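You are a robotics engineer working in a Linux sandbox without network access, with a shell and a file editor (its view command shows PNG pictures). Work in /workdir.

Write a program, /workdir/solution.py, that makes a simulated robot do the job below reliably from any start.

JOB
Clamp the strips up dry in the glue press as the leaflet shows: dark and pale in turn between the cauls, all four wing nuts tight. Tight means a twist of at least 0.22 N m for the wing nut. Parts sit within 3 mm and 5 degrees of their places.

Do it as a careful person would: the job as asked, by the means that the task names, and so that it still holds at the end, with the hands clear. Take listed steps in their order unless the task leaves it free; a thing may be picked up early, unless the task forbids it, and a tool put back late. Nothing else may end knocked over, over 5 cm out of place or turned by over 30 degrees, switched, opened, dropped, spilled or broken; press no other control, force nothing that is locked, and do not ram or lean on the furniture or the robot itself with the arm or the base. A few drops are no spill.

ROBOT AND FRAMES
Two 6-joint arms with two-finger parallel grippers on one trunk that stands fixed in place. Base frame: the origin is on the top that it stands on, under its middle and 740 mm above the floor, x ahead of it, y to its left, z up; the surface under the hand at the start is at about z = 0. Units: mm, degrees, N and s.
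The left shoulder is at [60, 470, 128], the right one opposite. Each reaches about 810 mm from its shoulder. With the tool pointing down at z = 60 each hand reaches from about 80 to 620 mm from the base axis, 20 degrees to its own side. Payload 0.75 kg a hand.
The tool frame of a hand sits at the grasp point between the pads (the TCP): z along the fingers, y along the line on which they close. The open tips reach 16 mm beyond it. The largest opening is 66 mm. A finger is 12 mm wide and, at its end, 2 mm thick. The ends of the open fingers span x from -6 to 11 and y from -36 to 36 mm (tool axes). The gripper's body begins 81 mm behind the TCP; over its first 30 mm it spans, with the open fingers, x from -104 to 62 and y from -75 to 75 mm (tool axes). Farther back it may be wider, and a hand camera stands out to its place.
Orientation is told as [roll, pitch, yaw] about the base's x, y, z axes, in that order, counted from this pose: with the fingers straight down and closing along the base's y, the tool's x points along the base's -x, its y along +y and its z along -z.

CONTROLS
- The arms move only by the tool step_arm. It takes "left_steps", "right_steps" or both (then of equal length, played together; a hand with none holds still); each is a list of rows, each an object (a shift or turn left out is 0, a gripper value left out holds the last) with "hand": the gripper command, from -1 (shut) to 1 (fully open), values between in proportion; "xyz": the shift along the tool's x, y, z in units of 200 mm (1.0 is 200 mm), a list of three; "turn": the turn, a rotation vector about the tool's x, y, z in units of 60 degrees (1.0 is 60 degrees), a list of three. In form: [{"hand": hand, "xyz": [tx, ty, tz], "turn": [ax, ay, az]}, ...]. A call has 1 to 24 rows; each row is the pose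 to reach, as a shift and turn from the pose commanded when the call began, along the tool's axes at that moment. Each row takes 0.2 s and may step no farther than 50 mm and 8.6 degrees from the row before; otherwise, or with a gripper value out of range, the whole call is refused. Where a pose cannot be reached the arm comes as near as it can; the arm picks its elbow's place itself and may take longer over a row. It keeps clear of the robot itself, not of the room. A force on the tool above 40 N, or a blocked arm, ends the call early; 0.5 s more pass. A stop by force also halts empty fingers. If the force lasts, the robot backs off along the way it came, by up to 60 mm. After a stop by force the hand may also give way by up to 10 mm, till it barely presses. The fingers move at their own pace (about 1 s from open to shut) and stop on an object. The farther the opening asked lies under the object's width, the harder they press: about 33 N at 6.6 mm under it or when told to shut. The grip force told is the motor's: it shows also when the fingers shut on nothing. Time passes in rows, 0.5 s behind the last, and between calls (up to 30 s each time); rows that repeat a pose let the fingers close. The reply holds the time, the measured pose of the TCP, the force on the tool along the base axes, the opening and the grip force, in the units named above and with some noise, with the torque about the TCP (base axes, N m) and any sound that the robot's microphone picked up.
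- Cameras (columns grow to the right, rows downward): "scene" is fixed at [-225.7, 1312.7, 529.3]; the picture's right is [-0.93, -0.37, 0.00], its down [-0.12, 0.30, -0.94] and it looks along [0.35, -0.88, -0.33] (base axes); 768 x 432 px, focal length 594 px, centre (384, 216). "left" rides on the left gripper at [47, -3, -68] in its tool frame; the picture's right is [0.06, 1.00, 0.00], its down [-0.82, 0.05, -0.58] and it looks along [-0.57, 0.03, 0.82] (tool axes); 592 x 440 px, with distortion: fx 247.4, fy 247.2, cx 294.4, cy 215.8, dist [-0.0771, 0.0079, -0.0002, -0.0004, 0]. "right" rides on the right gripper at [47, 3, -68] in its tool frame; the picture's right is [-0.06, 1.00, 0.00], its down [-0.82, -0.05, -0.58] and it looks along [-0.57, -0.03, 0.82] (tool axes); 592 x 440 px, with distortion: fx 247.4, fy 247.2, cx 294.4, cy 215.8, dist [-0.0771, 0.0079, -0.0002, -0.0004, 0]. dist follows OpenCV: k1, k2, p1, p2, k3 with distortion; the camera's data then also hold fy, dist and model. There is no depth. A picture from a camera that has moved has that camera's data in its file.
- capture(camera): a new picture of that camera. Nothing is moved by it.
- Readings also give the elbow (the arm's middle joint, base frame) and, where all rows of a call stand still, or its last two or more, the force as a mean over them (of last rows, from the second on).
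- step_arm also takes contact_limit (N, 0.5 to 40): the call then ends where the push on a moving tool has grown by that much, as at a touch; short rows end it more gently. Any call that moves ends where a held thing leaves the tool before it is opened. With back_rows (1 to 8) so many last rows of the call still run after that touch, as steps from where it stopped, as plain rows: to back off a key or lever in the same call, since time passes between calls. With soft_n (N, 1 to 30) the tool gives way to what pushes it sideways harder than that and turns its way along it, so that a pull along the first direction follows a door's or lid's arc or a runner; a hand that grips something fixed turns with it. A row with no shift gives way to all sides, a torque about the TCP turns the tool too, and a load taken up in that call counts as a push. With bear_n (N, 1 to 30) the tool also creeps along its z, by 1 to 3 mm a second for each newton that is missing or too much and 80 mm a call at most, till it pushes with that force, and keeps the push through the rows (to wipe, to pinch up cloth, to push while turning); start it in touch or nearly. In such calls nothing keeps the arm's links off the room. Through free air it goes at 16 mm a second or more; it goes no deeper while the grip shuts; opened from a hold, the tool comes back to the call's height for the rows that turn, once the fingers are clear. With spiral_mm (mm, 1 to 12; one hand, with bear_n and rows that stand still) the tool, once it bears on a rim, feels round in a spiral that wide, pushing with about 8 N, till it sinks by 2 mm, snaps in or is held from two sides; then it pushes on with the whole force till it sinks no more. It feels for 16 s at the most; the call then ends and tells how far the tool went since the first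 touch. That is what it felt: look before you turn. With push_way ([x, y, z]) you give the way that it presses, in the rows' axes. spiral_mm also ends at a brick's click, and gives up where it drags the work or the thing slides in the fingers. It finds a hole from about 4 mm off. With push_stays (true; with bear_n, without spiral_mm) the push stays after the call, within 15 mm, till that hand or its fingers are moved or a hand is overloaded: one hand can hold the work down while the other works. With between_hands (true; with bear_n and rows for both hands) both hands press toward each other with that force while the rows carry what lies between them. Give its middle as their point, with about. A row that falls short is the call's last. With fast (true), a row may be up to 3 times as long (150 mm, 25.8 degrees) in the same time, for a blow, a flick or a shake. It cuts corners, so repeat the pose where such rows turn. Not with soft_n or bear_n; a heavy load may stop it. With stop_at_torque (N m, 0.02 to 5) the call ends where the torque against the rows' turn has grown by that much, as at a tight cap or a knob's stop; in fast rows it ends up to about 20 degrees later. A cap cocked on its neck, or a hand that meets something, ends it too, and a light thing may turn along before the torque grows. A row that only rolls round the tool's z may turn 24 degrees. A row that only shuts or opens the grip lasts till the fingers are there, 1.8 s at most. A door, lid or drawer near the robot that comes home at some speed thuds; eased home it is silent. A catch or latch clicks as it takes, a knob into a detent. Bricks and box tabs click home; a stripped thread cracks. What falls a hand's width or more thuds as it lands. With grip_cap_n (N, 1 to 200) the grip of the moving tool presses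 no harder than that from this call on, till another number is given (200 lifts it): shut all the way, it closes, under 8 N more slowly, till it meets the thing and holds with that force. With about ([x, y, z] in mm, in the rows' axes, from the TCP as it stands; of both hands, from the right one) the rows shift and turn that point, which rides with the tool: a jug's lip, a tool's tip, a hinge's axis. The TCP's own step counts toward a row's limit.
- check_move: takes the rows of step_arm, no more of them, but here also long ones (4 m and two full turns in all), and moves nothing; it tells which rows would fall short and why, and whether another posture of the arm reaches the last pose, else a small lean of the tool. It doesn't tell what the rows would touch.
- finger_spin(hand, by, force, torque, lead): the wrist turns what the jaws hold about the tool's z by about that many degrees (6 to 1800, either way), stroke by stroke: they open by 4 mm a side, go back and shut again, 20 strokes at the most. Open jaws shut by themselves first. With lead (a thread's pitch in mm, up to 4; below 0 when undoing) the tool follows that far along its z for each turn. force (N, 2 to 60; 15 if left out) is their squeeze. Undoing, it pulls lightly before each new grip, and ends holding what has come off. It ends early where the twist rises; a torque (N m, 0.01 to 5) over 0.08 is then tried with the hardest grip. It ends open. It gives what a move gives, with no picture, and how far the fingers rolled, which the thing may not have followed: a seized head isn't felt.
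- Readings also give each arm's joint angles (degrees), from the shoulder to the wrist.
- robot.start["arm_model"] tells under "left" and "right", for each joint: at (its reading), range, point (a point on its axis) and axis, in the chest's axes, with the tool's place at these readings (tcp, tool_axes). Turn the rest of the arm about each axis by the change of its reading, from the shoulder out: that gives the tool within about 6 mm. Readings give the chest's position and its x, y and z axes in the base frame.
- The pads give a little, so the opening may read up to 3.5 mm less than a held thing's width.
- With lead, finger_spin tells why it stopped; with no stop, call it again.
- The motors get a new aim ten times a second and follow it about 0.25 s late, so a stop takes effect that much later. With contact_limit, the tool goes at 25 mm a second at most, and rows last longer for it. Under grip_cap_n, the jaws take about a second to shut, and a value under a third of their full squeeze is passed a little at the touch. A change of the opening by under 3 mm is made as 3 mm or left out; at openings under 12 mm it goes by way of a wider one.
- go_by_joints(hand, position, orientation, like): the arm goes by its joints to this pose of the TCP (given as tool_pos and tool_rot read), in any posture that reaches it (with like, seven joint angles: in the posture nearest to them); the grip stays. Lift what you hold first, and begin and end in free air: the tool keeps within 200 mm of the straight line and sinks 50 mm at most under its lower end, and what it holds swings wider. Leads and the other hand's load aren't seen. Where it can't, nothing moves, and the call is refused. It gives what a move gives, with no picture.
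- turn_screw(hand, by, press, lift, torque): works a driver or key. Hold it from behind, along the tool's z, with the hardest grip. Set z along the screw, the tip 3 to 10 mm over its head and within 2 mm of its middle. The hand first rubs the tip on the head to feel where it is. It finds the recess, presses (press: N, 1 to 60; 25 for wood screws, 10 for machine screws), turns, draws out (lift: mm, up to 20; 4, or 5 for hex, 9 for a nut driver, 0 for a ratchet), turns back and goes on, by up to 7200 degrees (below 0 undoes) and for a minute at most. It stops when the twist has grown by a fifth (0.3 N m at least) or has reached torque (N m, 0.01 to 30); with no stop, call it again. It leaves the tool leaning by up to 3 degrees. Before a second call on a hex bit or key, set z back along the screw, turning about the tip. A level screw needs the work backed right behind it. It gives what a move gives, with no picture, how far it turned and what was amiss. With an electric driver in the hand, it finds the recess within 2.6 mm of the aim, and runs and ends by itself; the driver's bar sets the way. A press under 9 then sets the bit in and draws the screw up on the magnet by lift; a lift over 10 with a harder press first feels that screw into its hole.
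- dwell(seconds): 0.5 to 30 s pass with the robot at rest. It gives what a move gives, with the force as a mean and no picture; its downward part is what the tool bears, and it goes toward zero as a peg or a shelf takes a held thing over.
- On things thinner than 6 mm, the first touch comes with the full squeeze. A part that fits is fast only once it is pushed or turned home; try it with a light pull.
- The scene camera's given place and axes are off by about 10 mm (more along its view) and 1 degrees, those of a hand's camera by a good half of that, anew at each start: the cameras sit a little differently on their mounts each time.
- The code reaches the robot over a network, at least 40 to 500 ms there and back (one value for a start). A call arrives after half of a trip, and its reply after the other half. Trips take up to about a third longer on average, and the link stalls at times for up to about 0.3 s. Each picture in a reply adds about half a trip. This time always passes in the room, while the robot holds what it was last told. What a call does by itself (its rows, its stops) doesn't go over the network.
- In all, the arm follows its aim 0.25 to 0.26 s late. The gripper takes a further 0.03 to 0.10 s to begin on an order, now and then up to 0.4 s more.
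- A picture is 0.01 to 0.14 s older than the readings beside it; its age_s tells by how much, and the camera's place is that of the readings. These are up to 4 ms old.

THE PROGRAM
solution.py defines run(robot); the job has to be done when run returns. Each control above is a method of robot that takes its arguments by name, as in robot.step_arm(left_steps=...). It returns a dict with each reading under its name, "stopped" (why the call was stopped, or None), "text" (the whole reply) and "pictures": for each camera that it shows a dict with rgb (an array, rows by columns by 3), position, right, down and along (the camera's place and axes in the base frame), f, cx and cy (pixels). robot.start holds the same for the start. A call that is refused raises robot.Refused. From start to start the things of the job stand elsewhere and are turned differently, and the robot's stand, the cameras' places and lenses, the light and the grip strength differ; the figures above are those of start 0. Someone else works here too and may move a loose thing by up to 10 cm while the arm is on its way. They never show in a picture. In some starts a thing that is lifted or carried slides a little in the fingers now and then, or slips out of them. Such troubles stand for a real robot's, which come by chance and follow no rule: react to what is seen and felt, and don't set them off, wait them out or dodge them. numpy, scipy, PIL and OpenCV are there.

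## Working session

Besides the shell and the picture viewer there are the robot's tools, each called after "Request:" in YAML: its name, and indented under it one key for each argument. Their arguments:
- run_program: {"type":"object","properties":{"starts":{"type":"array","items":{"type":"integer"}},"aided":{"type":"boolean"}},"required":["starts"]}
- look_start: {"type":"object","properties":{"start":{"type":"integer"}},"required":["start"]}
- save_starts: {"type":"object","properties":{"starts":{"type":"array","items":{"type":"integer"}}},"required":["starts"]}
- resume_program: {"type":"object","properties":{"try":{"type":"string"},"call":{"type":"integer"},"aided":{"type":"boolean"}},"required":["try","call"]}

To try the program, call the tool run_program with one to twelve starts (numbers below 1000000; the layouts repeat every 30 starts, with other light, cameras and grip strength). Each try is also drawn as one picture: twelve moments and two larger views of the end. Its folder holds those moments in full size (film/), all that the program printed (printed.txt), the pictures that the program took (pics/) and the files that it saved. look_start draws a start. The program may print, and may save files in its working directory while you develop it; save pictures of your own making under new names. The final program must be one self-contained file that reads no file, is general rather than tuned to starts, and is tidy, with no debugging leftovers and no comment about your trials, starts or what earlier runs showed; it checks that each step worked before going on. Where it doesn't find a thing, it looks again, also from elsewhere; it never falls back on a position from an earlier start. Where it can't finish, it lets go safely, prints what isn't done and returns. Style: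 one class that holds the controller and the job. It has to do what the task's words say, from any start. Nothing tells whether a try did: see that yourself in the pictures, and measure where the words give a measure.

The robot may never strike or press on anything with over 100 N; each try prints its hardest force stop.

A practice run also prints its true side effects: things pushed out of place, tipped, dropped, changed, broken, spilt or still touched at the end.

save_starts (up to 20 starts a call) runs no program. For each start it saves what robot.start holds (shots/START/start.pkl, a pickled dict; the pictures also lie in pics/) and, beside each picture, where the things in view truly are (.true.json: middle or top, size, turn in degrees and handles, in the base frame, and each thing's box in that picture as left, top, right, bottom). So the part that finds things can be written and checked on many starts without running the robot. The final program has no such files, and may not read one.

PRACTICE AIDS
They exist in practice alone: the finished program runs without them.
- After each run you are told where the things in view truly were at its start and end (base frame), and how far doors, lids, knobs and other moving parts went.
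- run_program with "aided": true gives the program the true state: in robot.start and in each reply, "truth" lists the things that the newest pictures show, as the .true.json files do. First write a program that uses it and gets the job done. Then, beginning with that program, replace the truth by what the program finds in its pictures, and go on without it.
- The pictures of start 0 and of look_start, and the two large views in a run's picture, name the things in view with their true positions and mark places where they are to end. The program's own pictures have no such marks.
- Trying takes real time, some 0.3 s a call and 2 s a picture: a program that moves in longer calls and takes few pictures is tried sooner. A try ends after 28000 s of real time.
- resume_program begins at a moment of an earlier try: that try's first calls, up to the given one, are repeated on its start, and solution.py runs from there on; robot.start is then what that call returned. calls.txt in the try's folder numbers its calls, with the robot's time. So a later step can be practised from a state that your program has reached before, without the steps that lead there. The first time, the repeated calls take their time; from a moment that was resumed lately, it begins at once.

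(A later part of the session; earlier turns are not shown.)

```bash
cd /workdir; cat src/p5_motion.py src/p6_plan.py src/p7_find.py
```

```text
    # -------------------------------------------------------------- motion

    def other(self, arm):
        return self.arms[arm is self.arms[0]]

    @staticmethod
    def solve(arm, tool):
        """Joint readings at which the tool truly is at a pose (None if out of reach), and the stretch."""
        q, stretch = joint_angles(arm.side, inverse(arm.base.pose) @ tool @ inverse(arm.slack.pose))
        q = q - arm.offset
        return q if stretch < REACH and (q > JOINT_LOW).all() and (q < JOINT_HIGH).all() else None, stretch

    def joints_for(self, arm, tool):
        q = self.solve(arm, tool)[0]
        if q is None:
            raise Trouble("a pose is out of reach")
        return q

    def strain(self, arm, tool):
        """How awkward a pose is for an arm; infinite if it leaves no reserve."""
        q, stretch = self.solve(arm, tool)
        if q is None or stretch > REACH - 4 or min((q - JOINT_LOW).min(), (JOINT_HIGH - q).min()) < 5:
            return math.inf
        return (max(0, stretch - 560) / 22) ** 2 + (q[3] / 50) ** 2 + (q[5] / 130) ** 2

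    def send(self, arm, commands, width=None, **options):
        """Play commanded joint angles, one set to a row; return why that stopped early, if it did."""
        for first in range(0, len(commands), 24):
            start, rows = inverse(joint_frames(arm.side, arm.command)[-1]), []
            for q in commands[first:first + 24]:
                step = start @ joint_frames(arm.side, q)[-1]
                rows.append({"xyz": (step[:3, 3] / 200).tolist(), "turn": (turn_between(np.eye(4), step) / 60).tolist()})
            if width is not None:
                arm.asked, rows[0]["hand"] = width, 2 * min(width, OPEN) / OPEN - 1
            reply = self.robot.step_arm(**{arm.name + "_steps": rows}, **options)
            arm.command, arm.width, arm.reply = q, reply[arm.name + "_width"], reply
            self.note_joints(arm, self.read_joints(arm, self.read_tool(reply, arm.name)))
            if reply["stopped"]:
                arm.command, arm.trim = arm.q, np.zeros((2, 6))
                return reply["stopped"]
        return None

    @staticmethod
    def lead(arm, q):
        """How far the command has to be ahead of the joints, going the way they last went."""
        sag, friction = joint_lag(arm.side, q)
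        return arm.way * friction - sag + np.where(arm.way > 0, *arm.trim)

    @staticmethod
    def paced(arm, commands, speed):
        """Rows along a string of commands that start and end gently; speed is in mm a row."""
        commands = np.array(commands)
        poses = [joint_frames(arm.side, q)[-1] for q in commands]
        effort = np.cumsum([0] + [max(size(b[:3, 3] - a[:3, 3]), 5.4 * size(turn_between(a, b)), 1e-3) / speed
                                  for a, b in zip(poses, poses[1:])])
        for count in itertools.count(2):
            steps = np.minimum(1, np.minimum(np.arange(1, count + 1) / 2, np.arange(count, 0, -1) / 3))
            if steps.sum() >= effort[-1]:
                at = steps.cumsum() / steps.sum() * effort[-1]
                return list(np.array([np.interp(at, effort, joint) for joint in commands.T]).T)

    def follow(self, arm, legs, speed, width=None, free=True):
        """Take the joints through strings of readings; in free air, learn the lead from the result."""
        rows, last = [arm.command], arm.q
        for leg in legs:
            commands = [rows[-1]]
            for q in leg:
                way = np.where(np.abs(q - last) > 0.05, np.sign(q - last), arm.way)
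                if (way != arm.way).any():
                    # Joints that turn back take up their friction before any of them moves on.
                    arm.way = way
                    commands.append(last + self.lead(arm, last))
                commands.append(q + self.lead(arm, q))
                last = q
            rows += self.paced(arm, commands, speed)
        stopped = self.send(arm, rows[1:] + rows[-1:] * 2, width)
        if stopped:
            raise Trouble(f"the {arm.name} arm was stopped: {stopped}")
        if free:
            share = np.where([arm.way > 0, arm.way < 0], 0.6, 0.25)
            arm.trim = np.clip(arm.trim + share * (last - arm.q), -1.5, 1.5)

    def straight(self, arm, start, end, spacing=10.0):
        count = int(max(size(end[:3, 3] - start[:3, 3]), 3 * size(turn_between(start, end))) / spacing) + 1
        return [self.joints_for(arm, blend(start, end, k / count)) for k in range(1, count + 1)]

    def glide(self, arm, tool, speed=15, width=None, free=True):
        """Move in a straight line."""
        self.follow(arm, [self.straight(arm, self.tool(arm), tool)], speed, width, free)

    def settle(self, arm, tool, tolerance, points=(PINCH,), tries=8):
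        """Correct the pose till the given points of the hand are where they should be; height counts less."""
        for attempt in range(tries + 1):
            miss = max(size(each * (1, 1, 0.4)) for each in apply(self.tool(arm), points) - apply(tool, points))
            if miss < tolerance or attempt == tries:
                return miss
            self.follow(arm, [[self.joints_for(arm, tool)]], 15)

    def set_fingers(self, arm, width):
        self.send(arm, [arm.command], width)

    def travel(self, arm, goal, width=None):
        """Go to a pose by a way that is clear of everything known."""
        if self.other(arm).at_work:
            self.park(self.other(arm))
        self.move_clear(arm, goal, width)
        arm.at_work = True

    def move_clear(self, arm, goal, width=None):
        if width is not None and width < arm.width - 3:
            self.set_fingers(arm, width)
        legs = self.route(arm, goal, max(arm.width, width or 0))
        arm.trim *= 0.5
        self.follow(arm, legs, 30 if self.held(arm) else 40, width)

    def park(self, arm):
        self.move_clear(arm, hand_pose((320, arm.side * 460, 280)))
        arm.at_work = False

    # ------------------------------------------------------------ planning

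    def obstacles(self, arm=None, but=None):
        """Points on everything that an arm has to keep off."""
        bodies = [(self.where(thing), thing.shape) for thing in self.things if thing is not but and not thing.holder]
        bodies += [(frame((60, y, 0)), ARM_FOOT) for y in (470, -470)] + [(np.eye(4), MAST)]
        if self.press:
            bodies.append((self.rack.pose if self.rack else shifted(self.press.pose, (190, 0, 0)), LEAFLET))
        if arm:
            other = self.other(arm)
            bodies += [(self.tool(other) @ pose, shape) for pose, shape in hand_parts(other.width)]
        return np.vstack([apply(pose, shape.cloud) for pose, shape in bodies])

    def room(self, cloud, tool, width, load=None):
        """Clearance of the hand, and of what it holds, from a cloud, the table and the side walls."""
        parts = [(tool @ pose, shape) for pose, shape in hand_parts(width) + ([(load.pose, load.shape)] if load else [])]
        corners = np.vstack([apply(pose, shape.corners) for pose, shape in parts])
        floor, walls = corners[:, 2].min(), [arm.wall - (arm.side * corners[:, 1]).max() for arm in self.arms]
        return min(gap_to(cloud, parts), max(floor, min(3 * floor, 6)), *walls)

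    def within_reach(self, arm, tool):
        """The pose drawn toward the shoulder till the arm reaches it with ease."""
        inward = unit((arm.base.pose[:3, 3] - apply(tool, (0, 0, -HAND_LENGTH))) * (1, 1, 0))
        for distance in range(0, 300, 5):
            if self.solve(arm, shifted(tool, distance * inward))[1] < REACH - 5:
                return shifted(tool, distance * inward)
        return tool

    def route(self, arm, goal, width):
        """Legs that lead to a pose: away from the start, across, and in to the goal."""
        cloud, load, start = self.obstacles(arm), self.held(arm), self.tool(arm)
        ends = [(pose[:3, 3], self.room(cloud, pose, width, load)) for pose in (start, goal)]

        def clear(leg, limits, widening):
            for tool in (self.tool(arm, leg[k]) for k in self.random.permutation(len(leg))):
                needed = min(20, *(gap - 1.5 + widening * size(tool[:3, 3] - at) for at, gap in limits))
                if self.room(cloud, tool, width, load) < needed:
                    return False
            return True

        def ways_out(pose):
            yield 0, [self.joints_for(arm, pose)]
            ways = [(UP, 0), (-pose[:3, 2], 5)] + [(unit(turned(z=a)[:3, 0] + 2 * UP), 60) for a in range(0, 360, 90)]
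            for (way, extra), distance in itertools.product(ways, (30, 60, 100, 150, 210)):
                try:
                    top = self.within_reach(arm, shifted(pose, distance * way))
                    yield distance + extra, [self.joints_for(arm, pose)] + self.straight(arm, pose, top)
                except Trouble:
                    continue

        outs, ins, checked = list(ways_out(start)), list(ways_out(goal)), {}
        for (_, out), (_, back) in sorted(itertools.product(outs, ins), key=lambda pair: pair[0][0] + pair[1][0]):
            for leg, end in zip((out, back), ends):
                if id(leg) not in checked:
                    checked[id(leg)] = clear(leg[1:], [end], 0)
            if checked[id(out)] and checked[id(back)]:
                swing = np.abs(back[-1] - out[-1]) @ (9, 8, 7, 3, 4, 2)
                across = list(np.linspace(out[-1], back[-1], int(swing / 18) + 2)[1:])
                if clear(across, ends, 0.15):
                    return [leg for leg in (out[1:], across, back[-2::-1]) if leg]
        raise Trouble("no clear way for the arm")

    def viewpoint(self, arm, target, distance, facing, slant, clearance=25):
        """The free pose nearest to the one asked from which the camera has target just ahead of the fingers."""
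        cloud, options = self.obstacles(arm), []
        for swing, tip, back in itertools.product(range(-180, 180, 15), range(-10, 41, 10), (1, 1.25, 1.6)):
            tool = hand_pose((0, 0, 0), facing + swing, slant + tip - 12)
            ray = apply(tool @ turned(y=-12), UP)
            tool = shifted(tool, target - back * distance * ray - apply(tool, arm.mount.pose[:3, 3]))
            if slant + tip <= 65:
                options.append(((swing / 30) ** 2 + (tip / 12) ** 2 + 8 * (back - 1) + self.strain(arm, tool) / 2, tool))
        for cost, tool in sorted(options, key=lambda option: option[0]):
            if cost < math.inf and self.room(cloud, tool, OPEN, self.held(arm)) >= clearance:
                return cost, tool
        return math.inf, None

    def peek(self, arm, target, distance, swing=0, slant=15, facing=None):
        """Go and look at a point; swing turns the camera from the arm's own direction."""
        target = np.array(target, float)
        if facing is None:
            facing = heading(target - arm.shoulder[:3, 3]) + arm.side * swing
        tool = self.viewpoint(arm, target, distance, facing, slant)[1]
        if tool is None:
            raise Trouble("no place to look from")
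        self.travel(arm, tool, None if self.held(arm) else OPEN)
        return self.look(arm) if self.rack else self.snap(arm)

    def nearest_arm(self, point):
        return min(self.arms, key=lambda arm: size(point[:2] - arm.shoulder[:2, 3]) - 40 * arm.at_work)

    def level(self, point):
        """Height of the bare surface under a point."""
        for fixture, half, top in ((self.press, (62, 125), PRESS_TOP), (self.rack, (50, 160), RACK_TOP)):
            if (np.abs(apply(inverse(fixture.pose), point)[:2]) < half).all():
                return top
        return 0.0

    def plan(self, thing, grips, goals, arms=None):
        """The easiest arm, grip and goal for moving a thing, or None.

        A goal has the thing's pose, how far above it the thing comes in (rise), how far
        above it the thing may be let go (spare), and a cost.
        """
        def room_above(tool, opening, heights):
            near, gap = cloud[np.abs(cloud[:, 1] - tool[1, 3]) < 230], math.inf
            for height in heights:
                gap = gap if gap < 1.2 else min(gap, self.room(near, shifted(tool, height * UP), opening))
            return gap

        cloud, level, options = self.obstacles(but=thing), self.level(thing.pose[:3, 3]), []
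        for grip in grips:
            tool = thing.pose @ grip.tool
            lift = level + 1.6 - apply(tool, box((-1.3, 8.5), (-grip.opening / 2, grip.opening / 2), [FINGERTIP]))[:, 2].min()
            if tool[2, 2] > -0.5 or lift > grip.play:
                continue
            tool = shifted(tool, max(lift, 0) * UP)
            for arm in arms or self.arms:
                pick = Record(arm=arm, grip=inverse(thing.pose) @ tool, width=grip.width, opening=grip.opening, gap=None)
                cost = grip.cost + (self.strain(arm, tool) + self.strain(arm, shifted(tool, HOVER * UP))) / 2
                for goal in goals if cost < math.inf else ():
                    end = goal.pose @ pick.grip
                    if end[2, 2] < -0.5:
                        strain = (self.strain(arm, end) + self.strain(arm, shifted(end, goal.rise * UP))) / 2
                        options.append((cost + strain + goal.cost + 0.3 * self.other(arm).at_work, pick, goal))
        best = None
        for cost, pick, goal in sorted(options, key=lambda option: option[0]):
            if cost >= (best.cost if best else math.inf):
                break
            if pick.gap is None:
                pick.gap = room_above(thing.pose @ pick.grip, pick.opening, (0, 12, 28, HOVER))
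            for fall in np.arange(0, goal.spare + 1, 4) if pick.gap > 1.2 else ():
                gap = room_above(goal.pose @ pick.grip, pick.opening, np.linspace(fall, goal.rise, 4))
                total = cost + fall / 10 + max(0, 5 - pick.gap) + max(0, 6 - gap) / 2
                if gap > 1.2 and total < (best.cost if best else math.inf):
                    best = Record(**vars(pick), thing=thing, goal=goal, fall=fall, cost=total)
                if gap > 6:
                    break
        return best

    # ------------------------------------------------------- finding things

    def find_press(self):
        for (x, y), arm in itertools.product(((250, 0), (330, 80), (180, -80)), self.arms):
            view = self.peek(arm, (x, y + arm.side * 30, 0), 370, slant=20, facing=0)
            for pose in self.scan([view], PRESS, PRESS_TOP, (270, 0), (180, 280), np.arange(-21, 22, 3), 3, step=4):
                fit = self.confirm([view], stand_in(PRESS), pose, (6, 6, 12, 3, 3, 3))
                if fit.match > SURE and fit.count > 80:
                    self.press = self.new_thing("press", PRESS, frame(fit.pose[:3, 3] * (1, 1, 0),
                                                (0, 0, heading(fit.pose[:, 0]))), flat(20, 4))
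                    self.measure(view, self.press)
                    return [view]
        raise Trouble("the press was not found")

    def tour(self, arm):
        """Pictures of the press from all round, of the arm's side of the table, and of the fingers."""
        views, centre = [], apply(self.press.pose, (0, 0, PRESS_TOP))
        for distance, swing, slant in ((330, 50, 15), (290, -50, 15), (300, -125, 5), (290, 0, 40),
                                       (270, 135, 5), (270, 65, 30)):
            views.append(self.peek(arm, centre + (0, arm.side * 25, 0), distance, swing, slant))
            self.measure(views[-1], self.press, SURE)
        views.append(self.peek(arm, centre + (170, arm.side * 70, 0), 300, 30, 35))
        views += self.sweep(arm, 0)
        self.travel(arm, hand_pose((380, arm.side * 440, 300), tilt=50))
        for width in (18, OPEN):
            self.set_fingers(arm, width)
            views.append(self.snap(arm))
            views[-1].fingers = True
        return views

    def sweep(self, arm, shift):
        """Pictures that cover the arm's side of the table, the first of them looking outward."""
        inner = self.press.pose[1, 3] + arm.side * 220
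        rows = np.linspace(arm.side * 430, inner, 2 + (arm.side * inner < 180))
        spots = [(350, arm.side * 560, 90 * arm.side, 25)] + [(330, y, -90 * arm.side, 10) for y in rows]
        spots += [(x, arm.side * 380, 0, 10) for x in (440, 240)]
        return [self.peek(arm, (x + shift, y + shift, 0), 370, slant=slant, facing=facing + shift)
                for x, y, facing, slant in spots]

    def find_wall(self, arm, views):
        """How far out the table is free on an arm's side."""
        foot = Record(edges=line((-200, 0, 0), (200, 0, 0), (0, -arm.side, 0)), planes=[], rounds=(),
                      centre=np.zeros(3), radius=200.0)
        outermost = max((arm.side * apply(thing.pose, thing.shape.corners)[:, 1]).max() for thing in self.things)
        nearest = max(outermost + 8, 570)
        for pose in self.scan(views, foot, 0, (370, arm.side * (nearest + 130)), (1, 130), np.arange(-3, 4), 1, 0.4):
            return arm.side * pose[1, 3] - 8
        return nearest + 120

    def calibrate(self, views):
        """Work the arms' errors out anew from stored views, starting from the present estimate."""
        now = [arm.q for arm in self.arms]
        for arm in self.arms:
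            self.doubt_arm(arm)
        for thing in self.things:
            self.assume(thing, thing.pose, flat(8, 2))
        for view in views:
            self.note_joints(view.arm, view.q)
            if hasattr(view, "fingers"):
                fingers = Record(shape=finger_outline(view.width), slot=None, holder=view.arm, pose=np.eye(4),
                                 pivot=np.zeros(3))
                view.fingers = self.measure(view, fingers, SURE)
            else:
                for thing in self.things:
                    self.measure(view, thing, SURE)
        for arm, q in zip(self.arms, now):
            self.note_joints(arm, q)
            self.assume(arm.slack, np.eye(4), SLACK)
        for view in views:
            view.camera = self.tool(view.arm, view.q) @ view.arm.mount.pose

    def plank_name(self, shape, colour):
        red, green, blue = colour
        if shape is BATTEN:
            return "cross batten" if red > blue + 15 else None
        if green > red:
            return "green caul"
        return "dark strip" if red - green > 1.1 * (green - blue) else "pale strip"

    def spot_planks(self, views, shape, centre, span):
        """Planks on the table that are not known yet, as (name, pose)."""
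        found = []
        taken = [thing.pose[:3, 3] for thing in self.things if not (thing.holder or thing.lost)]
        for pose in self.scan(views, shape, shape.thickness, centre, span, np.arange(0, 180, 3), 12):
            if all(size(pose[:3, 3] - point) > 20 for point in taken):
                fit = self.confirm(views, stand_in(shape), pose, (2, 2, 1, 0.1, 0.1, 2))
                colour = self.colour(fit.views, stand_in(shape), fit.pose)
                if fit.match > SURE and fit.count > 40 and colour is not None:
                    taken.append(fit.pose[:3, 3])
                    found.append((self.plank_name(shape, colour), fit.pose))
        return found

    def named(self, name):
        return [thing for thing in self.things if thing.name == name]

    def survey(self):
        """Calibrate both arms and find the press, the rack and the planks."""
        for arm in self.arms:
            self.park(arm)
        views = self.find_press()
        for arm in self.arms:
            views += self.tour(arm)
        self.calibrate(views)
        table = [view for view in views if not hasattr(view, "fingers")]
        if not all(any(getattr(view, "fingers", None) for view in views if view.arm is arm) for arm in self.arms):
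            raise Trouble("the fingers were not seen")
        for shift in (40, -40, None):
            for pose in () if self.rack else self.scan(table, RACK, RACK_TOP, self.press.pose[:2, 3] + (205, 0),
                                                       (100, 150), np.arange(-20, 21, 2), 1):
                fit = self.confirm(table, stand_in(RACK), pose, flat(3, 2))
                if fit.match > SEEN:
                    self.rack = self.new_thing("rack", RACK, fit.pose, flat(2, 1))
            for shape in (STRIP, BATTEN):
                for name, pose in self.spot_planks(table, shape, (340, 0), (300, 680)):
                    if name and len(self.named(name)) < PLANKS[name][1]:
                        pose[2, 3] = PLANKS[name][0].thickness / 2
                        self.new_thing(name, PLANKS[name][0], pose, flat(2, 1))
            if self.rack and all(len(self.named(name)) == count for name, (_, count) in PLANKS.items()):
                break
            if shift is None:
                raise Trouble("not all the parts were found")
            for arm in self.arms:
                more = self.sweep(arm, shift) + [self.peek(arm, apply(self.press.pose, (130, shift, 0)), 300, shift, 25)]
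                views, table = views + more, table + more
        self.calibrate(views)
        for arm in self.arms:
            arm.wall = self.find_wall(arm, table)
        self.add_small_parts()

    def add_small_parts(self):
        """Expect the pins, washers and nuts at their seats on the rack; each is looked for before it is taken."""
        seats = ([("guide pin", PIN, (0, y, 54)) for y in (140, -140)]
                 + [("washer", WASHER, (-28, y, 27.7)) for y in RACK_ROW]
                 + [("wing nut", NUT, (22.5, y, RACK_TOP)) for y in RACK_ROW])
        for name, shape, seat in seats:
            self.new_thing(name, shape, self.rack.pose @ frame(seat), flat(2, 0))
```

```bash
cd /workdir; cat src/p8_job.py; cat dev/build.py; ls dev
```

```text
    def searches(self, point):
        """Ever wider sets of pictures for a thing last known at a point, with the middle and size of their area."""
        arm, views = self.nearest_arm(point), []
        for swing in (35, -35):
            views.append(self.peek(arm, point * (1, 1, 0), 290, swing, 12))
        yield views, point, (150, 150)
        for shift in (30, -30):
            views = []
            for arm in self.arms:
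                views += self.sweep(arm, shift)
                views += [self.peek(arm, apply(self.press.pose, (x, 0, 0)), 300, shift, 20) for x in (0, 130)]
            yield views, (340, 0), (300, 680)

    def find_again(self, thing):
        """Look for a thing that is not where it was."""
        thing.lost = True
        for views, centre, span in self.searches(thing.pose[:3, 3]):
            if thing.name in PLANKS:
                for name, pose in self.spot_planks(views, thing.shape, centre, span):
                    if name == thing.name:
                        print("found again", pose[:3, 3] - thing.pose[:3, 3], heading(pose[:, 0]), heading(thing.pose[:, 0]))
                        return self.rest(thing, pose)
            else:
                raise KeyboardInterrupt
        raise Trouble(f"a {thing.name} is lost")

    # ------------------------------------------------------------ handling

    def rest(self, thing, pose, shift=3.0, turn=3.0):
        """Expect a thing to rest at about this pose."""
        thing.holder, thing.lost = None, False
        if thing.name == "guide pin" and lean(pose) < 45:
            self.assume(thing, pose, (0.4, 0.4, 1, turn, turn, 0), (0, 0, -40 * np.sign(pose[2, 2])))
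        else:
            self.assume(thing, pose, flat(shift, turn * (thing.name != "washer")))

    def free_around(self, cloud, shape, pose):
        """Clearance of a thing on the table from a cloud and the side walls."""
        corners = apply(pose, shape.corners)
        return min(gap_to(cloud, [(pose, shape)], 45), *(arm.wall - (arm.side * corners[:, 1]).max() for arm in self.arms))

    def make_room(self, plank, grips, goals):
        """Slide a plank, with the fingertips on its top, to where it can be taken."""
        cloud, start, shifts = self.obstacles(but=plank), plank.pose, []
        least = min(self.free_around(cloud, plank.shape, start), 8) - 1
        for angle in range(0, 360, 30):
            for distance in range(15, 91, 15):
                shift = distance * turned(z=angle)[:3, 0]
                gap = self.free_around(cloud, plank.shape, shifted(start, shift))
                if gap < least:
                    break
                shifts.append((distance / 5 - gap, shift))
        for _, shift in sorted(shifts, key=lambda option: option[0])[:10]:
            plank.pose = shifted(start, shift)
            then = self.plan(plank, grips, goals)
            plank.pose = start
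            plan = then and then.gap > 3 and self.plan(plank, touch_grips(plank.shape),
                                                       [make_goal(shifted(start, shift), 30)])
            if plan:
                if self.approach(plan):
                    self.slide(plan, shift)
                return True
        return False

    def slide(self, plan, shift):
        arm, plank = plan.arm, plan.thing
        tool = shifted(plank.pose @ plan.grip, -6 * UP)
        self.glide(arm, shifted(tool, 14 * UP))
        self.glide(arm, tool, 8, free=False)
        self.glide(arm, shifted(tool, 1.1 * shift), 6, free=False)
        self.glide(arm, shifted(self.tool(arm), HOVER * UP))
        self.rest(plank, shifted(plank.pose, 0.7 * shift), 0.4 * size(shift), 6)
        if not self.measure(self.look(arm), plank):
            self.find_again(plank)

    def approach(self, plan):
        """Bring the open hand over a thing; tell whether the thing is still as planned."""
        thing, expected = plan.thing, plan.thing.pose
        self.travel(plan.arm, shifted(expected @ plan.grip, HOVER * UP), plan.opening)
        self.rest(thing, expected)
        if not self.measure(self.look(plan.arm), thing):
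            self.find_again(thing)
            return False
        return size(thing.pose[:3, 3] - expected[:3, 3]) < 5 and size(turn_between(expected, thing.pose)) < 6

    def choose(self, name, grips, goals):
        """Plan for the nearest thing of this name that can be taken; None after making room for one."""
        things = sorted((thing for thing in self.named(name) if not thing.placed),
                        key=lambda thing: size(thing.pose[:3, 3] - goals[0].pose[:3, 3]))
        for thing in things:
            plan = self.plan(thing, grips, goals)
            if plan and (plan.gap > 2.5 or name not in PLANKS):
                return plan
        if name not in PLANKS or not any(self.make_room(thing, grips, goals) for thing in things):
            raise Trouble(f"no way to take a {name}")
        return None

    def fetch(self, name, grips, goals):
        """Pick a thing of this name up so that it can be brought to one of the goals."""
        for _ in range(6):
            plan = self.choose(name, grips, goals)
            if plan and self.approach(plan):
                self.pick(plan)
                return plan
        raise Trouble(f"the hand did not get to a {name}")

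    def pick(self, plan):
        arm, thing = plan.arm, plan.thing
        self.glide(arm, shifted(thing.pose @ plan.grip, 20 * UP), width=plan.opening)
        if not self.measure(self.look(arm), thing):
            thing.lost = True
            raise Trouble(f"the {thing.name} is not where it was")
        self.settle(arm, shifted(thing.pose @ plan.grip, 16 * UP), 1.2, tries=2)
        self.glide(arm, shifted(thing.pose @ plan.grip, 3 * UP), 8)
        self.glide(arm, thing.pose @ plan.grip, 8)
        self.settle(arm, thing.pose @ plan.grip, 0.8, tries=3)
        self.set_fingers(arm, 0)
        if not -4.5 < arm.width - plan.width < 2.5:
            self.set_fingers(arm, plan.opening)
            thing.lost = True
            raise Trouble(f"the fingers missed the {thing.name}")
        thing.holder, arm.plan, pose = arm, plan, inverse(self.tool(arm)) @ thing.pose
        self.assume(thing, pose, (0.8, 1, 0.8, 1.5, 1.5, 1.5), apply(inverse(pose), PINCH))
        self.glide(arm, shifted(self.tool(arm), 35 * UP), 12)
        self.check_hold(thing)

    def check_hold(self, thing):
        """See how a thing sits in the fingers."""
        view = self.look(thing.holder)
        if not self.measure(view, thing, FAINT, SLIPS):
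            raise Trouble(f"the {thing.name} is not seen in the fingers")
        return view

    def present(self, thing, pose, tolerance):
        """Bring a held thing exactly to a pose in free air."""
        tool = pose @ inverse(thing.pose)
        self.glide(thing.holder, tool, 10)
        return self.settle(thing.holder, tool, tolerance, apply(thing.pose, thing.shape.keys))

    def lower(self, thing, pose, speed=6):
        """Lower a held thing to a pose; return how far above it the thing stays."""
        self.glide(thing.holder, pose @ inverse(thing.pose), speed, free=False)
        return self.where(thing)[2, 3] - pose[2, 3]

    def let_go(self, plan, pose, rise=25):
        arm = plan.arm
        self.set_fingers(arm, plan.opening)
        self.rest(plan.thing, pose)
        self.glide(arm, self.within_reach(arm, shifted(self.tool(arm), rise * UP)), 12)

    def poke(self, thing, entry, enough):
        """Lower a held thing gently from just above its entry pose; tell whether it sinks far enough."""
        self.present(thing, shifted(entry, 3 * UP), 0.8)
        for push in (5, 8):
            self.lower(thing, shifted(entry, -push * UP), 4)
            self.check_hold(thing)
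            sunk = (apply(entry, thing.shape.keys) - apply(self.where(thing), thing.shape.keys))[:, 2]
            print("sunk", push, sunk, self.where(thing)[:3, 3] - entry[:3, 3])
            if sunk.min() > enough:
                return True
        return False

    def thread(self, thing, entries, enough=3.3):
        """Start a held thing onto its posts or into its hole; entries() are its poses as it just meets them."""
        arm = thing.holder
        for attempt in range(6):
            self.travel(arm, shifted(entries()[0], 20 * UP) @ inverse(thing.pose))
            self.check_hold(thing)
            self.present(thing, shifted(entries()[0], 7 * UP), 1.5)
            self.check_hold(thing)
            if all(self.poke(thing, entry, enough) for entry in entries()):
                return
            self.glide(arm, shifted(self.tool(arm), 20 * UP), 8)
            if thing.name in LAYERS:
                self.inspect(arm)
        raise Trouble(f"the {thing.name} does not go in")

    # --------------------------------------------------------------- steps

    def inspect(self, arm):
        """Look down on the press, and see how the pins stand."""
        view = self.peek(arm, apply(self.press.pose, (0, 0, 100)), 170, slant=10, facing=0)
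        for pin in self.named("guide pin"):
            if pin.placed:
                self.assume(pin, shifted(pin.pose, (PIN_TOP - 51 - pin.pose[2, 3]) * UP), (0.4, 0.4, 0.15, 1.5, 1.5, 0), (0, 0, -40))
                self.measure(view, pin)
                print("pin top", apply(inverse(self.press.pose) @ pin.pose, (0, 0, 51)))
        return view

    def set_pin(self, hole):
        seat = frame((*hole, PRESS_TOP - HOLE_DEPTH + 51))
        goals = [make_goal(self.press.pose @ seat @ turned(z=spin), HOLE_DEPTH + 25) for spin in range(0, 360, 15)]
        plan = self.fetch("guide pin", pin_grips(), goals)
        pin, seat = plan.thing, inverse(self.press.pose) @ plan.goal.pose
        self.thread(pin, lambda: [shifted(self.press.pose @ seat, HOLE_DEPTH * UP)])
        self.lower(pin, shifted(self.press.pose @ seat, -1.5 * UP))
        self.let_go(plan, self.press.pose @ seat, 35)
        pin.placed = True
        self.inspect(plan.arm)

    def pin_entries(self, plan):
        """A plank's poses as it meets the pins: both at once, or one after the other if they splay."""
        keys = plan.thing.shape.keys
        tops = sorted((np.r_[apply(pin.pose, (0, 0, 51))[:2], PIN_TOP] for pin in self.named("guide pin")),
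                      key=lambda top: -top @ plan.goal.pose[:3, 0])
        level = turned(z=heading(tops[0] - tops[1]))
        if abs(size(tops[0] - tops[1]) - size(keys[0] - keys[1])) < 1.5:
            return [shifted(level, np.mean(tops - apply(level, keys), 0))]
        slanted = [level @ turned(y=slant) for slant in (3.5, 2.5)]
        return [shifted(pose, top - apply(pose, key)) for pose, top, key in zip(slanted, tops, keys)]

    def stack(self, name, level):
        shape = PLANKS[name][0]
        seat = frame((0, 0, level + shape.thickness / 2), (0, 0, 90))
        goals = [make_goal(self.press.pose @ seat @ turned(z=spin), PIN_TOP - level + 22, min(32, PIN_TOP - level - 8))
                 for spin in (0, 180)]
        plan = self.fetch(name, plank_grips(shape), goals)
        plank, seat = plan.thing, inverse(self.press.pose) @ plan.goal.pose
        self.thread(plank, lambda: self.pin_entries(plan))
        print("short", self.lower(plank, shifted(self.press.pose @ seat, (plan.fall - 1) * UP), 10))
        self.let_go(plan, self.press.pose @ seat)
        plank.placed = True
        self.assume(plank, plank.pose, (1, 1, 2, 1, 1, 0.5))
        self.measure(self.inspect(plan.arm), plank)
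        print("plank", (inverse(self.press.pose @ seat) @ plank.pose)[:3, 3], lean(plank.pose))
        self.rest(plank, self.press.pose @ seat, 1, 0.5)

    def lay_batten(self, y):
        seat = frame((0, y, STACK_TOP + BATTEN.thickness / 2))
        goals = [make_goal(self.press.pose @ seat @ turned(z=spin), STUD_TOP - STACK_TOP + 22, 12) for spin in (0, 180)]
        plan = self.fetch("cross batten", plank_grips(BATTEN), goals)
        batten, seat = plan.thing, inverse(self.press.pose) @ plan.goal.pose
        self.thread(batten, lambda: [shifted(self.press.pose @ seat, (STUD_TOP - STACK_TOP) * UP)])
        print("short", self.lower(batten, shifted(self.press.pose @ seat, (plan.fall - 1) * UP)))
        self.let_go(plan, self.press.pose @ seat)
        batten.placed = True
        self.assume(batten, batten.pose, (1, 1, 2, 1, 1, 1))
        self.measure(self.peek(plan.arm, batten.pose[:3, 3], 150, slant=15, facing=-90 * plan.arm.side), batten)
        print("batten", (inverse(self.press.pose @ seat) @ batten.pose)[:3, 3], lean(batten.pose))

    def set_washer(self, stud):
        seat = frame((*stud, STACK_TOP + BATTEN.thickness + 1.5))
        goals = [make_goal(self.press.pose @ seat @ turned(z=spin), 35) for spin in range(0, 360, 15)]
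        plan = self.fetch("washer", washer_grips(), goals)
        washer, seat = plan.thing, inverse(self.press.pose) @ plan.goal.pose
        self.thread(washer, lambda: [shifted(self.press.pose @ seat, (STUD_TOP - STACK_TOP - BATTEN.thickness) * UP)])
        print("short", self.lower(washer, shifted(self.press.pose @ seat, 2 * UP)))
        self.let_go(plan, self.press.pose @ seat)
        washer.placed = True
        self.assume(washer, washer.pose, (0.5, 0.5, 2, 1, 1, 0))
        self.measure(self.look(plan.arm), washer)
        print("washer", (inverse(self.press.pose @ seat) @ washer.pose)[:3, 3], lean(washer.pose))

    def recover(self):
        """After a mishap: raise the hands, empty them, and look for what is lost."""
        for arm in self.arms:
            thing = self.held(arm)
            if thing:
                self.send(arm, [arm.command] * 5)
                if arm.width > arm.plan.width - 6:
                    raise KeyboardInterrupt
                thing.pose, thing.holder, thing.lost = self.where(thing), None, True
            if arm.at_work:
                self.glide(arm, self.within_reach(arm, shifted(self.tool(arm), 30 * UP)))
        for thing in self.things:
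            if thing.lost:
                self.find_again(thing)

    def persist(self, step, *arguments):
        """Do a step; after a mishap, put things right and do it again."""
        for attempt in range(5):
            try:
                if attempt:
                    self.recover()
                return step(*arguments)
            except Trouble as trouble:
                if attempt == 4:
                    raise
                print(f"Trying again, as {trouble}.")

    def find_nuts(self):
        for arm in self.arms:
            for y in (93, 31):
                for swing in (30, -30):
                    self.peek(arm, apply(self.rack.pose, (22.5, arm.side * y, 27)), 130, swing, 30)

    def work(self):
        self.survey()
        for hole in PIN_HOLES:
            self.persist(self.set_pin, hole)
        level = PRESS_TOP
        for name in LAYERS:
            self.persist(self.stack, name, level)
            level += PLANKS[name][0].thickness
        for y in (64, -64):
            self.persist(self.lay_batten, y)
        for stud in STUDS:
            self.persist(self.set_washer, stud)
        self.persist(self.find_nuts)


def run(robot):
    GluePress(robot).work()
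import glob,sys
src=''.join(open(f).read() for f in sorted(glob.glob('/workdir/src/p*.py')))
open('/workdir/job.py','w').write(src)
if len(sys.argv)>1 and sys.argv[1]=='final': open('/workdir/solution.py','w').write(src)
elif len(sys.argv)>1: open('/workdir/solution.py','w').write(src+'\n\nDEV=%r\n'%dict(a.split('=') for a in sys.argv[2:])+open('/workdir/dev/hooks.py').read())
004_start0_C.pkl
004_start0_C2.pkl
004_start3_C.pkl
004_start3_C2.pkl
__pycache__
boxpose.py
build.py
cal3.py
crop.py
e1.py
e2.py
e3.py
e4.py
ed.py
fing.pkl
hooks.py
kin.py
ld.py
m1.py
m2.py
mot.py
n1.py
n2.py
off1.py
p1.py
sheet.py
sv.py
t1.py
t10.py
t11.py
t12.py
t2.py
t3.py
t4.py
t5.py
t6.py
t7.py
t8.py
t9.py
vis.py
x1.py
x2.py
x3.py
x4.py
x5.py
x6.py
```

```bash
cd /workdir/dev; cat hooks.py; for f in x2.py x3.py x4.py x6.py ld.py ed.py sheet.py crop.py sv.py n1.py n2.py; do echo "#### $f"; cat $f; done; ls /workdir /workdir/shots /workdir/runs
```

```text
# ---------------------------------------------------------------- dev hooks
import os, pickle, time, traceback, builtins
def print(*a, **k):
    t = ' '.join(str(x) for x in a)
    with open('log.txt', 'a') as f: f.write(t + '\n')
    if DEV.get('v') == '1' or t.startswith(('end', 'Tr', 'Not', 'found', 'Done', '>>')) or '!!' in t: builtins.print(t[:DEV.get('v') and 2000 or 260])
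np.set_printoptions(precision=2, suppress=True, linewidth=200)
SHAPES = {k: v for k, v in globals().items() if isinstance(v, Record) and hasattr(v, 'cloud')}
class Pk(pickle.Pickler):
    def persistent_id(self, o):
        if isinstance(o, Record):
            for k, v in SHAPES.items():
                if o is v: return k
class Up(pickle.Unpickler):
    def persistent_load(self, k): return SHAPES[k]
    def find_class(self, m, n): return Record if n == 'Record' else super().find_class(m, n)
import sys, types
_m = types.ModuleType('devrec'); _m.Record = Record; sys.modules['devrec'] = _m; Record.__module__ = 'devrec'
class Counted:
    def __init__(s, robot, n=0): s.r, s.n, s.start, s.Refused, s.pics, s.truth = robot, n, robot.start, robot.Refused, 0, None
    def __getattr__(s, name):
        f = getattr(s.r, name)
        def g(**kw):
            r = f(**kw); s.n += 1
            if name == 'capture': s.pics += 1
            if r.get('truth'): s.truth = r['truth']
            first = r.get('text', '').split('\nt:')[0]
            if r.get('stopped') or any(w in r.get('text', '') for w in ('short', 'sound', 'heard', 'click', 'thud', 'crack')): print(f'   [{s.n}] !! {r.get("stopped")} | {r["text"][:330]!r}')
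            return r
        return g
STAGES = ('survey', 'persist')
class Dev(GluePress):
    stage = 0; skip = 0; depth = 0; ov = None
    def log(s, *a): print(f'   [{s.robot.n}]', *a)
    def recover(s):
        with open(f'state_{s.stage - 1:02d}_{s.robot.n}.pkl', 'wb') as fh: Pk(fh).dump(s.state())
        s.log('recover'); return super().recover()
    def flush(s):
        if s.ov is not None: cv2.imwrite(s.ov[1], s.ov[2], [cv2.IMWRITE_JPEG_QUALITY, 88])
        s.ov = None
    def snap(s, arm):
        v = super().snap(arm); v.n = s.robot.n; s.flush(); os.makedirs('ov', exist_ok=True); os.makedirs('views', exist_ok=True)
        s.ov = (v, f'ov/{v.n:04d}.jpg', cv2.resize(v.rgb[:, :, ::-1], None, fx=2, fy=2, interpolation=cv2.INTER_CUBIC))
        if s.rack and DEV.get('views', '1') == '1':
            with open(f'views/{v.n:04d}.pkl', 'wb') as f: Pk(f).dump((s.state(), v))
        return v
    def state(s): return {k: v for k, v in vars(s).items() if k not in ('robot', 'ov', 'depth', 'skip', 'stage', 'last_fit', 'trials')}
    def measure(s, view, thing, *a, **k):
        s.trials = []; r = super().measure(view, thing, *a, **k); f = r or max(s.trials, key=lambda f: f.match); ms = '/'.join(f'{t.match:.2f}' + '*' * (t is f and len(s.trials) > 1) for t in s.trials); s.trials = []
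        if s.ov is not None and s.ov[0] is view and f is not None:
            m = s.marks(view, thing, s.where(thing) if r else f.pose, np.zeros(3))
            for u in (m.pixels + .5) * 2 - .5: cv2.circle(s.ov[2], (int(u[0] * 16), int(u[1] * 16)), 14, (0, 255, 0) if r else (0, 0, 255), -1, cv2.LINE_AA, 4)
            if s.rack and (thing not in (s.press, s.rack) or size(f.twist[:3]) > 1.5 and r or f.count > 60 and not r):
                s.log(f'see {getattr(thing, "name", "fingers")}{" held" if thing.holder else ""}: {"ok" if r else "NO"} {ms} n{f.count} twist', f.twist)
        return r
    def trial(s, *a, **k):
        f = super().trial(*a, **k); s.trials.append(f); return f
    def settle(s, arm, tool, tol, *a, **k):
        n = s.robot.n; s.trace = [s.tool(arm)[:3, 3] - tool[:3, 3]]; s.tgt = tool; r = super().settle(arm, tool, tol, *a, **k)
        s.log(f'settle {s.robot.n - n} -> {r:.2f} (tol {tol})', *[np.round(t, 1) for t in s.trace]); s.trace = None; return r
    def follow(s, arm, legs, *a, **k):
        q0 = arm.q; t0 = arm.trim.copy(); super().follow(arm, legs, *a, **k)
        if getattr(s, 'trace', None): s.trace.append(s.tool(arm)[:3, 3] - s.tgt[:3, 3])
        with open('moves.txt', 'a') as f: f.write(' '.join('%.3f' % x for x in np.r_[s.robot.n, arm.side, a[0], k.get('free', a[2] if len(a) > 2 else True), q0, legs[-1][-1], arm.q, arm.command, arm.way, s.tool(arm)[:3, 3] - s.tool(arm, legs[-1][-1])[:3, 3]]) + '\n')
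    def plan(s, thing, *a, **k):
        t = time.process_time(); p = super().plan(thing, *a, **k)
        if p:
            d = lambda M: f'at {M[:3,3].round()} lean {lean(M):.0f} q6 {s.solve(p.arm, M)[0][5]:.0f} str {s.solve(p.arm, M)[1]:.0f}'
            s.log(f'plan {thing.name}: {p.arm.name} cost {p.cost:.1f} gap {p.gap:.1f} fall {p.fall} open {p.opening} | {d(thing.pose @ p.grip)} -> {d(p.goal.pose @ p.grip)} ({time.process_time() - t:.1f}s)')
        else: s.log(f'plan {thing.name}: none ({time.process_time() - t:.1f}s)')
        return p
    def set_fingers(s, arm, w):
        super().set_fingers(arm, w)
        if w == 0 and s.depth_quiet(): s.log(f'grip {arm.width} force {arm.reply[arm.name + "_grasp_force"]}')
    def depth_quiet(s): return True
def staged(name):
    def f(s, *a, **k):
        if s.depth: return getattr(GluePress, name)(s, *a, **k)
        s.stage += 1
        if s.stage <= s.skip: return
        if s.stage > int(DEV.get('last', 999)): raise KeyboardInterrupt
        print(f'== stage {s.stage} {name} {[getattr(x, '__name__', x) for x in a if not isinstance(x, Record)]} call {s.robot.n} wall {time.time() - s.t0:.0f} cpu {time.process_time():.0f}'); s.depth = 1
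        try: r = getattr(GluePress, name)(s, *a, **k)
        finally: s.depth = 0
        with open(f'state_{s.stage:02d}_{s.robot.n}.pkl', 'wb') as fh: Pk(fh).dump(s.state())
        if name == 'survey':
            for a in s.arms: print(a.name, 'wall', a.wall, 'offset', a.offset, 'mount', a.mount.pose[:3, 3] - a.told_mount[:3, 3], 'base', a.base.pose[:3, 3] - a.shoulder[:3, 3])
            print([(t.name, *t.pose[:2, 3].round().tolist(), round(heading(t.pose[:, 0]))) for t in s.things[:12]])
        return r
    return f
for _n in STAGES:
    if hasattr(GluePress, _n): setattr(Dev, _n, staged(_n))
def run(robot):
    if 'resume' in DEV:
        job = Dev.__new__(Dev); vars(job).update(Up(open(DEV['resume'], 'rb')).load())
        _, st, n = os.path.basename(DEV['resume'])[:-4].split('_'); job.robot = Counted(robot, int(n)); job.skip = int(st)
    else: job = Dev(Counted(robot))
    job.t0 = time.time()
    try:
        for t in job.things: vars(t).setdefault('lost', False)
        if DEV.get('recover'): job.recover()
        if 'exp' in DEV: exec(open(DEV['exp']).read(), dict(globals(), job=job, s=job))
        else: job.work()
    except KeyboardInterrupt: pass
    except Exception: print(traceback.format_exc()[-1500:]); print('>>', traceback.format_exc()[-200:])
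    job.flush(); print(f'end: stage {job.stage} call {job.robot.n} pics {job.robot.pics} wall {time.time() - job.t0:.0f} cpu {time.process_time():.0f}')
#### x2.py
nut=s.choose('wing nut',np.array([475,31,18.]))
def g(facing,tilt):
    tool=hand_pose((0,0,0),facing,tilt)
    return Record(tool=shifted(tool,np.array([0,0,14.5])-apply(tool,(3.5,0,7))),width=46,opening=56,play=0,cost=(tilt-25)**2/100)
seat=frame((-42,64,STUD_TOP))
goals=[make_goal(s.press.pose@seat@turned(z=a),25) for a in range(0,360,15)]
plan=s.fetch(nut,[g(f,t) for f in (90,270) for t in (20,25,30)],goals,) 
arm=plan.arm
seat=inverse(s.press.pose)@plan.goal.pose
E=lambda z:shifted(s.press.pose@seat,z*UP)
s.travel(arm,E(20)@inverse(nut.pose));s.check_hold(nut)
s.present(nut,E(7),1.5);s.check_hold(nut);s.present(nut,E(3),.6)
def rep(tag):
    r=arm.reply;n=arm.name
    print(tag,(inverse(s.press.pose)@s.where(nut))[:3,3]-seat[:3,3],'lean %.1f'%lean(s.where(nut)),'F',r[n+'_wrist_force'],'T',r[n+'_ft_torque'],'w',arm.width,r['stopped'])
rep('above')
for z in (-2,-4,-6,-8): s.lower(nut,E(z),3);rep(f'down {z}')
s.check_hold(nut);rep('seen')
s.let_go(plan,E(-3));nut.placed=True
for v in (lambda:s.look(arm),lambda:s.peek(arm,E(5)[:3,3],110,60,50)):
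    s.assume(nut,nut.pose,(.7,.7,2,4,4,4));s.measure(v(),nut);rep('free')
with open(f'state_17_{s.robot.n}.pkl','wb') as fh: Pk(fh).dump(s.state())
#### x3.py
arm=s.arms[0];nut=s.held(arm);stud=np.array([42,64,0.])
def rep(tag):
    r=arm.reply;n=arm.name
    print(tag,(inverse(s.press.pose)@s.tool(arm))[:3,3]-stud,'q6 %.1f cmd %.1f'%(arm.q[5],arm.command[5]),'F',r[n+'_wrist_force'],'T',r[n+'_ft_torque'],'w',arm.width,r['stopped'])
def see():
    p=nut.pose;s.assume(nut,frame((*apply(s.press.pose,stud)[:2],p[2,3]),(0,0,heading(p[:,0]))),(.4,.4,1.2,1.5,1.5,5))
    s.measure(s.look(arm),nut);print('nut',(inverse(s.press.pose)@nut.pose)[:3,3]-stud,'head %.1f lean %.1f'%(heading(nut.pose[:,0]),lean(nut.pose)))
nut.pose=s.where(nut);nut.holder=None;nut.placed=True
s.set_fingers(arm,58);see()
E5=np.eye(6)[5]*-arm.side
def grip_pose():
    c=apply(s.press.pose,stud)+UP*(nut.pose[2,3]+19.5)
    P=[hand_pose(c,heading(nut.pose[:,0])+a) for a in (90,270)]
    return min(P,key=lambda p:abs(joint_angles(arm.side,inverse(arm.base.pose)@p)[0][5]-arm.side*80))
for k in range(12):
    s.follow(arm,[[s.joints_for(arm,grip_pose())]],40)
    s.settle(arm,grip_pose(),1.0,tries=2);see()
    if nut.pose[2,3]<132.2: break
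    s.set_fingers(arm,0);rep('shut')
    c=arm.command.copy();s.send(arm,[c+E5*a for a in (10,30,50,70,90,110,130,150,170,180,180)],stop_at_torque=0.3);rep('turned')
    s.set_fingers(arm,58);nut.pose=shifted(nut.pose,-.6*UP)
with open(f'state_17_{s.robot.n}.pkl','wb') as fh: Pk(fh).dump(s.state())
#### x4.py
arm=s.arms[0];nut=[n for n in s.named('wing nut') if n.placed][0];stud=np.array([42,64,0.])
def rep(tag):
    r=arm.reply;n=arm.name
    print(tag,(inverse(s.press.pose)@s.tool(arm))[:3,3]-stud,'q6 %.1f cmd %.1f'%(arm.q[5],arm.command[5]),'F',r[n+'_wrist_force'],'T',r[n+'_ft_torque'],'w',arm.width,r['stopped'])
def see():
    p=nut.pose;s.assume(nut,frame((*apply(s.press.pose,stud)[:2],p[2,3]),(0,0,heading(p[:,0]))),(.4,.4,1.2,1.5,1.5,5))
    s.measure(s.look(arm),nut);print('nut',(inverse(s.press.pose)@nut.pose)[:3,3]-stud,'head %.1f lean %.1f'%(heading(nut.pose[:,0]),lean(nut.pose)))
E5=np.eye(6)[5]*-arm.side
def grip_pose():
    c=apply(s.press.pose,stud)+UP*(nut.pose[2,3]+19.5)
    P=[hand_pose(c,heading(nut.pose[:,0])+a) for a in (90,270)]
    return min(P,key=lambda p:abs(joint_angles(arm.side,inverse(arm.base.pose)@p)[0][5]-arm.side*80))

done=False
for k in range(5):
    s.follow(arm,[[s.joints_for(arm,grip_pose())]],40)
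    s.settle(arm,grip_pose(),1.0,tries=2);see()
    s.set_fingers(arm,0);rep('shut');L=[]
    for a in range(30):
        c=arm.command.copy();s.send(arm,[c+E5*a for a in (3,6,6,6)]);T=arm.reply['left_ft_torque'][2];L.append(f'{arm.q[5]:.1f}/{arm.q[5]-arm.command[5]:.1f}:{T}')
        if T>0.75:done=True;break
    print(' '.join(L))
    s.set_fingers(arm,58);nut.pose=shifted(nut.pose,-.6*UP)
    if done:break
rep('end')
#### x6.py
s.survey();s.persist(s.find_nuts)
#### ld.py
import sys,os,glob
src=''.join(open(f).read() for f in sorted(glob.glob('/workdir/src/p*.py')))
DEV={}
exec(src); exec(open('/workdir/dev/hooks.py').read())
def load(run,call):
    st,v=Up(open(glob.glob(f'/workdir/runs/{run}*/views/{call:04d}.pkl')[0],'rb')).load()
    s=GluePress.__new__(GluePress);vars(s).update(st);return s,v
def loadstate(run,stage):
    st=Up(open(glob.glob(f'/workdir/runs/{run}*/state_{stage:02d}_*.pkl')[0],'rb')).load()
    s=GluePress.__new__(GluePress);vars(s).update(st);return s
print=__import__('builtins').print
def draw(s,v,thing,pose,k=4,pad=25,box=None):
    m=s.marks(v,thing,pose,np.zeros(3));off,st=s.probe(m,3);sh=st*np.exp(-.5*(off/.7)**2);f=sh.sum(1);q=f/(f+.15)*st.max(1)
    x0,y0=np.maximum(m.pixels.min(0)-pad,0).astype(int);x1,y1=(m.pixels.max(0)+pad).astype(int)
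    if box: x0,y0,x1,y1=box
    im=cv2.resize(np.ascontiguousarray(v.rgb[y0:y1,x0:x1,::-1]),None,fx=k,fy=k,interpolation=cv2.INTER_CUBIC)
    for u,a in zip((m.pixels-(x0,y0)+.5)*k-.5,q): cv2.circle(im,(int(u[0]*16),int(u[1]*16)),24,(0,int(255*min(1,2*a)),int(255*min(1,2-2*a))),-1,cv2.LINE_AA,4)
    return im
def show(ims,cols=99):
    h=max(i.shape[0] for i in ims);w=max(i.shape[1] for i in ims);cols=min(cols,len(ims))
    I=[np.pad(i,((0,h-i.shape[0]),(0,w-i.shape[1]),(0,0))) for i in ims]
    while len(I)%cols:I.append(0*I[0])
    cv2.imwrite('/workdir/v/m.png',np.vstack([np.hstack(I[i:i+cols]) for i in range(0,len(I),cols)]))
#### ed.py
import glob
def rep(old,new,count=1):
    hits=[f for f in sorted(glob.glob('/workdir/src/p*.py')) if old in open(f).read()]
    assert len(hits)>=1,('not found',old[:80])
    n=sum(open(f).read().count(old) for f in hits)
    assert count==0 or n==count,('count',n,old[:80])
    for f in hits:
        s=open(f).read().replace(old,new);open(f,'w').write(s)
def func(name,new):
    """replace a whole def (method or function) by new text"""
    import re
    for f in sorted(glob.glob('/workdir/src/p*.py')):
        s=open(f).read();m=re.search(r'^( *)(@staticmethod\n *)?def '+name+r'\(',s,re.M)
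        if m:
            ind=len(m.group(1));L=s[m.start():].split('\n');k=2 if m.group(2) else 1
            while k<len(L) and (not L[k].strip() or len(L[k])-len(L[k].lstrip())>ind):k+=1
            tail='\n'.join(L[k:]);new=new.strip('\n')
            open(f,'w').write(s[:m.start()]+(new+('\n\n' if ind and (tail.startswith(' ') or not tail) else '\n\n\n') if new else '')+tail);return
    raise KeyError(name)
#### sheet.py
import sys,cv2,glob,numpy as np
# sheet.py run cols scale n1 n2 ...   (n: call number, or a-b)
run,cols,k=sys.argv[1],int(sys.argv[2]),float(sys.argv[3]);F=sorted(glob.glob(f'/workdir/runs/{run}*/ov/*.jpg'));S=[]
for a in sys.argv[4:]:
    lo,hi=(a.split('-')*2)[:2];S+=[f for f in F if int(lo)<=int(f[-8:-4])<=int(hi)]
I=[]
for f in S:
    im=cv2.resize(cv2.imread(f),None,fx=k/2,fy=k/2,interpolation=cv2.INTER_AREA);cv2.putText(im,f[-8:-4],(5,20),0,.6,(0,255,255),2);I.append(im)
while len(I)%cols:I.append(0*I[0])
cv2.imwrite('/workdir/v/m.png',np.vstack([np.hstack(I[i:i+cols]) for i in range(0,len(I),cols)]))
#### crop.py
import sys,cv2,glob,numpy as np
# crop.py run x0 y0 x1 y1 scale calls...  (coordinates in the 1x picture); raw=1 env for raw view
import os
run=sys.argv[1];x0,y0,x1,y1=[int(2*float(a)) for a in sys.argv[2:6]];k=float(sys.argv[6]);F=sorted(glob.glob(f'/workdir/runs/{run}*/ov/*.jpg'));S=[]
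for a in sys.argv[7:]:
    lo,hi=(a.split('-')*2)[:2];S+=[f for f in F if int(lo)<=int(f[-8:-4])<=int(hi)]
I=[]
for f in S:
    im=cv2.resize(cv2.imread(f)[y0:y1,x0:x1],None,fx=k/2,fy=k/2,interpolation=cv2.INTER_CUBIC);cv2.putText(im,f[-8:-4],(5,20),0,.6,(0,255,255),2);I.append(im)
cols=max(1,min(len(I),1700//I[0].shape[1]))
while len(I)%cols:I.append(0*I[0])
cv2.imwrite('/workdir/v/m.png',np.vstack([np.hstack(I[i:i+cols]) for i in range(0,len(I),cols)]))
#### sv.py
from ld import *
import json
for run in sorted(glob.glob(f'/workdir/runs/{sys.argv[1]}_*')):
    r=os.path.basename(run);st=r.split('start')[1];s=loadstate(r+'/..'+'/'+r,1) if 0 else None
    f=glob.glob(run+'/state_01_*.pkl')
    if not f: print(r,'no state');continue
    s=GluePress.__new__(GluePress);vars(s).update(Up(open(sorted(f,key=len)[0],'rb')).load())
    print(r,'press',s.press.pose[:2,3].round(),'%.1f'%heading(s.press.pose[:,0]),'rack',s.rack.pose[:2,3].round(),'walls',[round(a.wall) for a in s.arms],[ (t.name[0],*t.pose[:2,3].round().astype(int).tolist()) for t in s.things[2:12]])
#### n1.py
from ld import *
I=[]
for run in sorted(glob.glob(f'/workdir/runs/025_*')):
    F=sorted(glob.glob(run+'/views/*.pkl'))[-8:]
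    for k,f in enumerate(F):
        st,v=Up(open(f,'rb')).load();y=(93,93,31,31,-93,-93,-31,-31)[k]
        u=project(v,apply(st['rack'].pose,(22.5,y,27))).astype(int)
        im=np.pad(v.rgb,((70,70),(70,70),(0,0)))[u[1]+15:u[1]+125,u[0]+15:u[0]+125,::-1]
        im=cv2.resize(im,None,fx=1.9,fy=1.9,interpolation=cv2.INTER_CUBIC);cv2.putText(im,run.split('start')[1]+':'+str(y),(3,15),0,.5,(0,255,255),1);I.append(im)
show(I,8)
#### n2.py
from ld import *
I=[]
for r,ks in (('6',(4,6,7)),('8',(0,2,3))):
    F=sorted(glob.glob(f'/workdir/runs/025_start{r}/views/*.pkl'))[-8:]
    for k in ks:
        st,v=Up(open(F[k],'rb')).load();I.append(np.ascontiguousarray(v.rgb[:300,:,::-1]))
show(I,3)
/workdir:
dev
job.py
pics
runs
shots
solution.py
src
start0
v

/workdir/runs:
002_start1
003_start0
004_start0
004_start3
005_start3
006_start3
007_start0
008_start0
009_start0
010_start0
011_start0
012_start0
013_start0
014_start0
015_start0
016_start0
017_start0
018_start0
019_start0
020_start0
021_start0
022_start0
023_start1
023_start2
023_start3
024_start3
025_start10
025_start11
025_start4
025_start5
025_start6
025_start7
025_start8
025_start9

/workdir/shots:
0
1
10
11
12
13
14
15
16
17
18
19
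2
3
4
5
6
7
8
9
```

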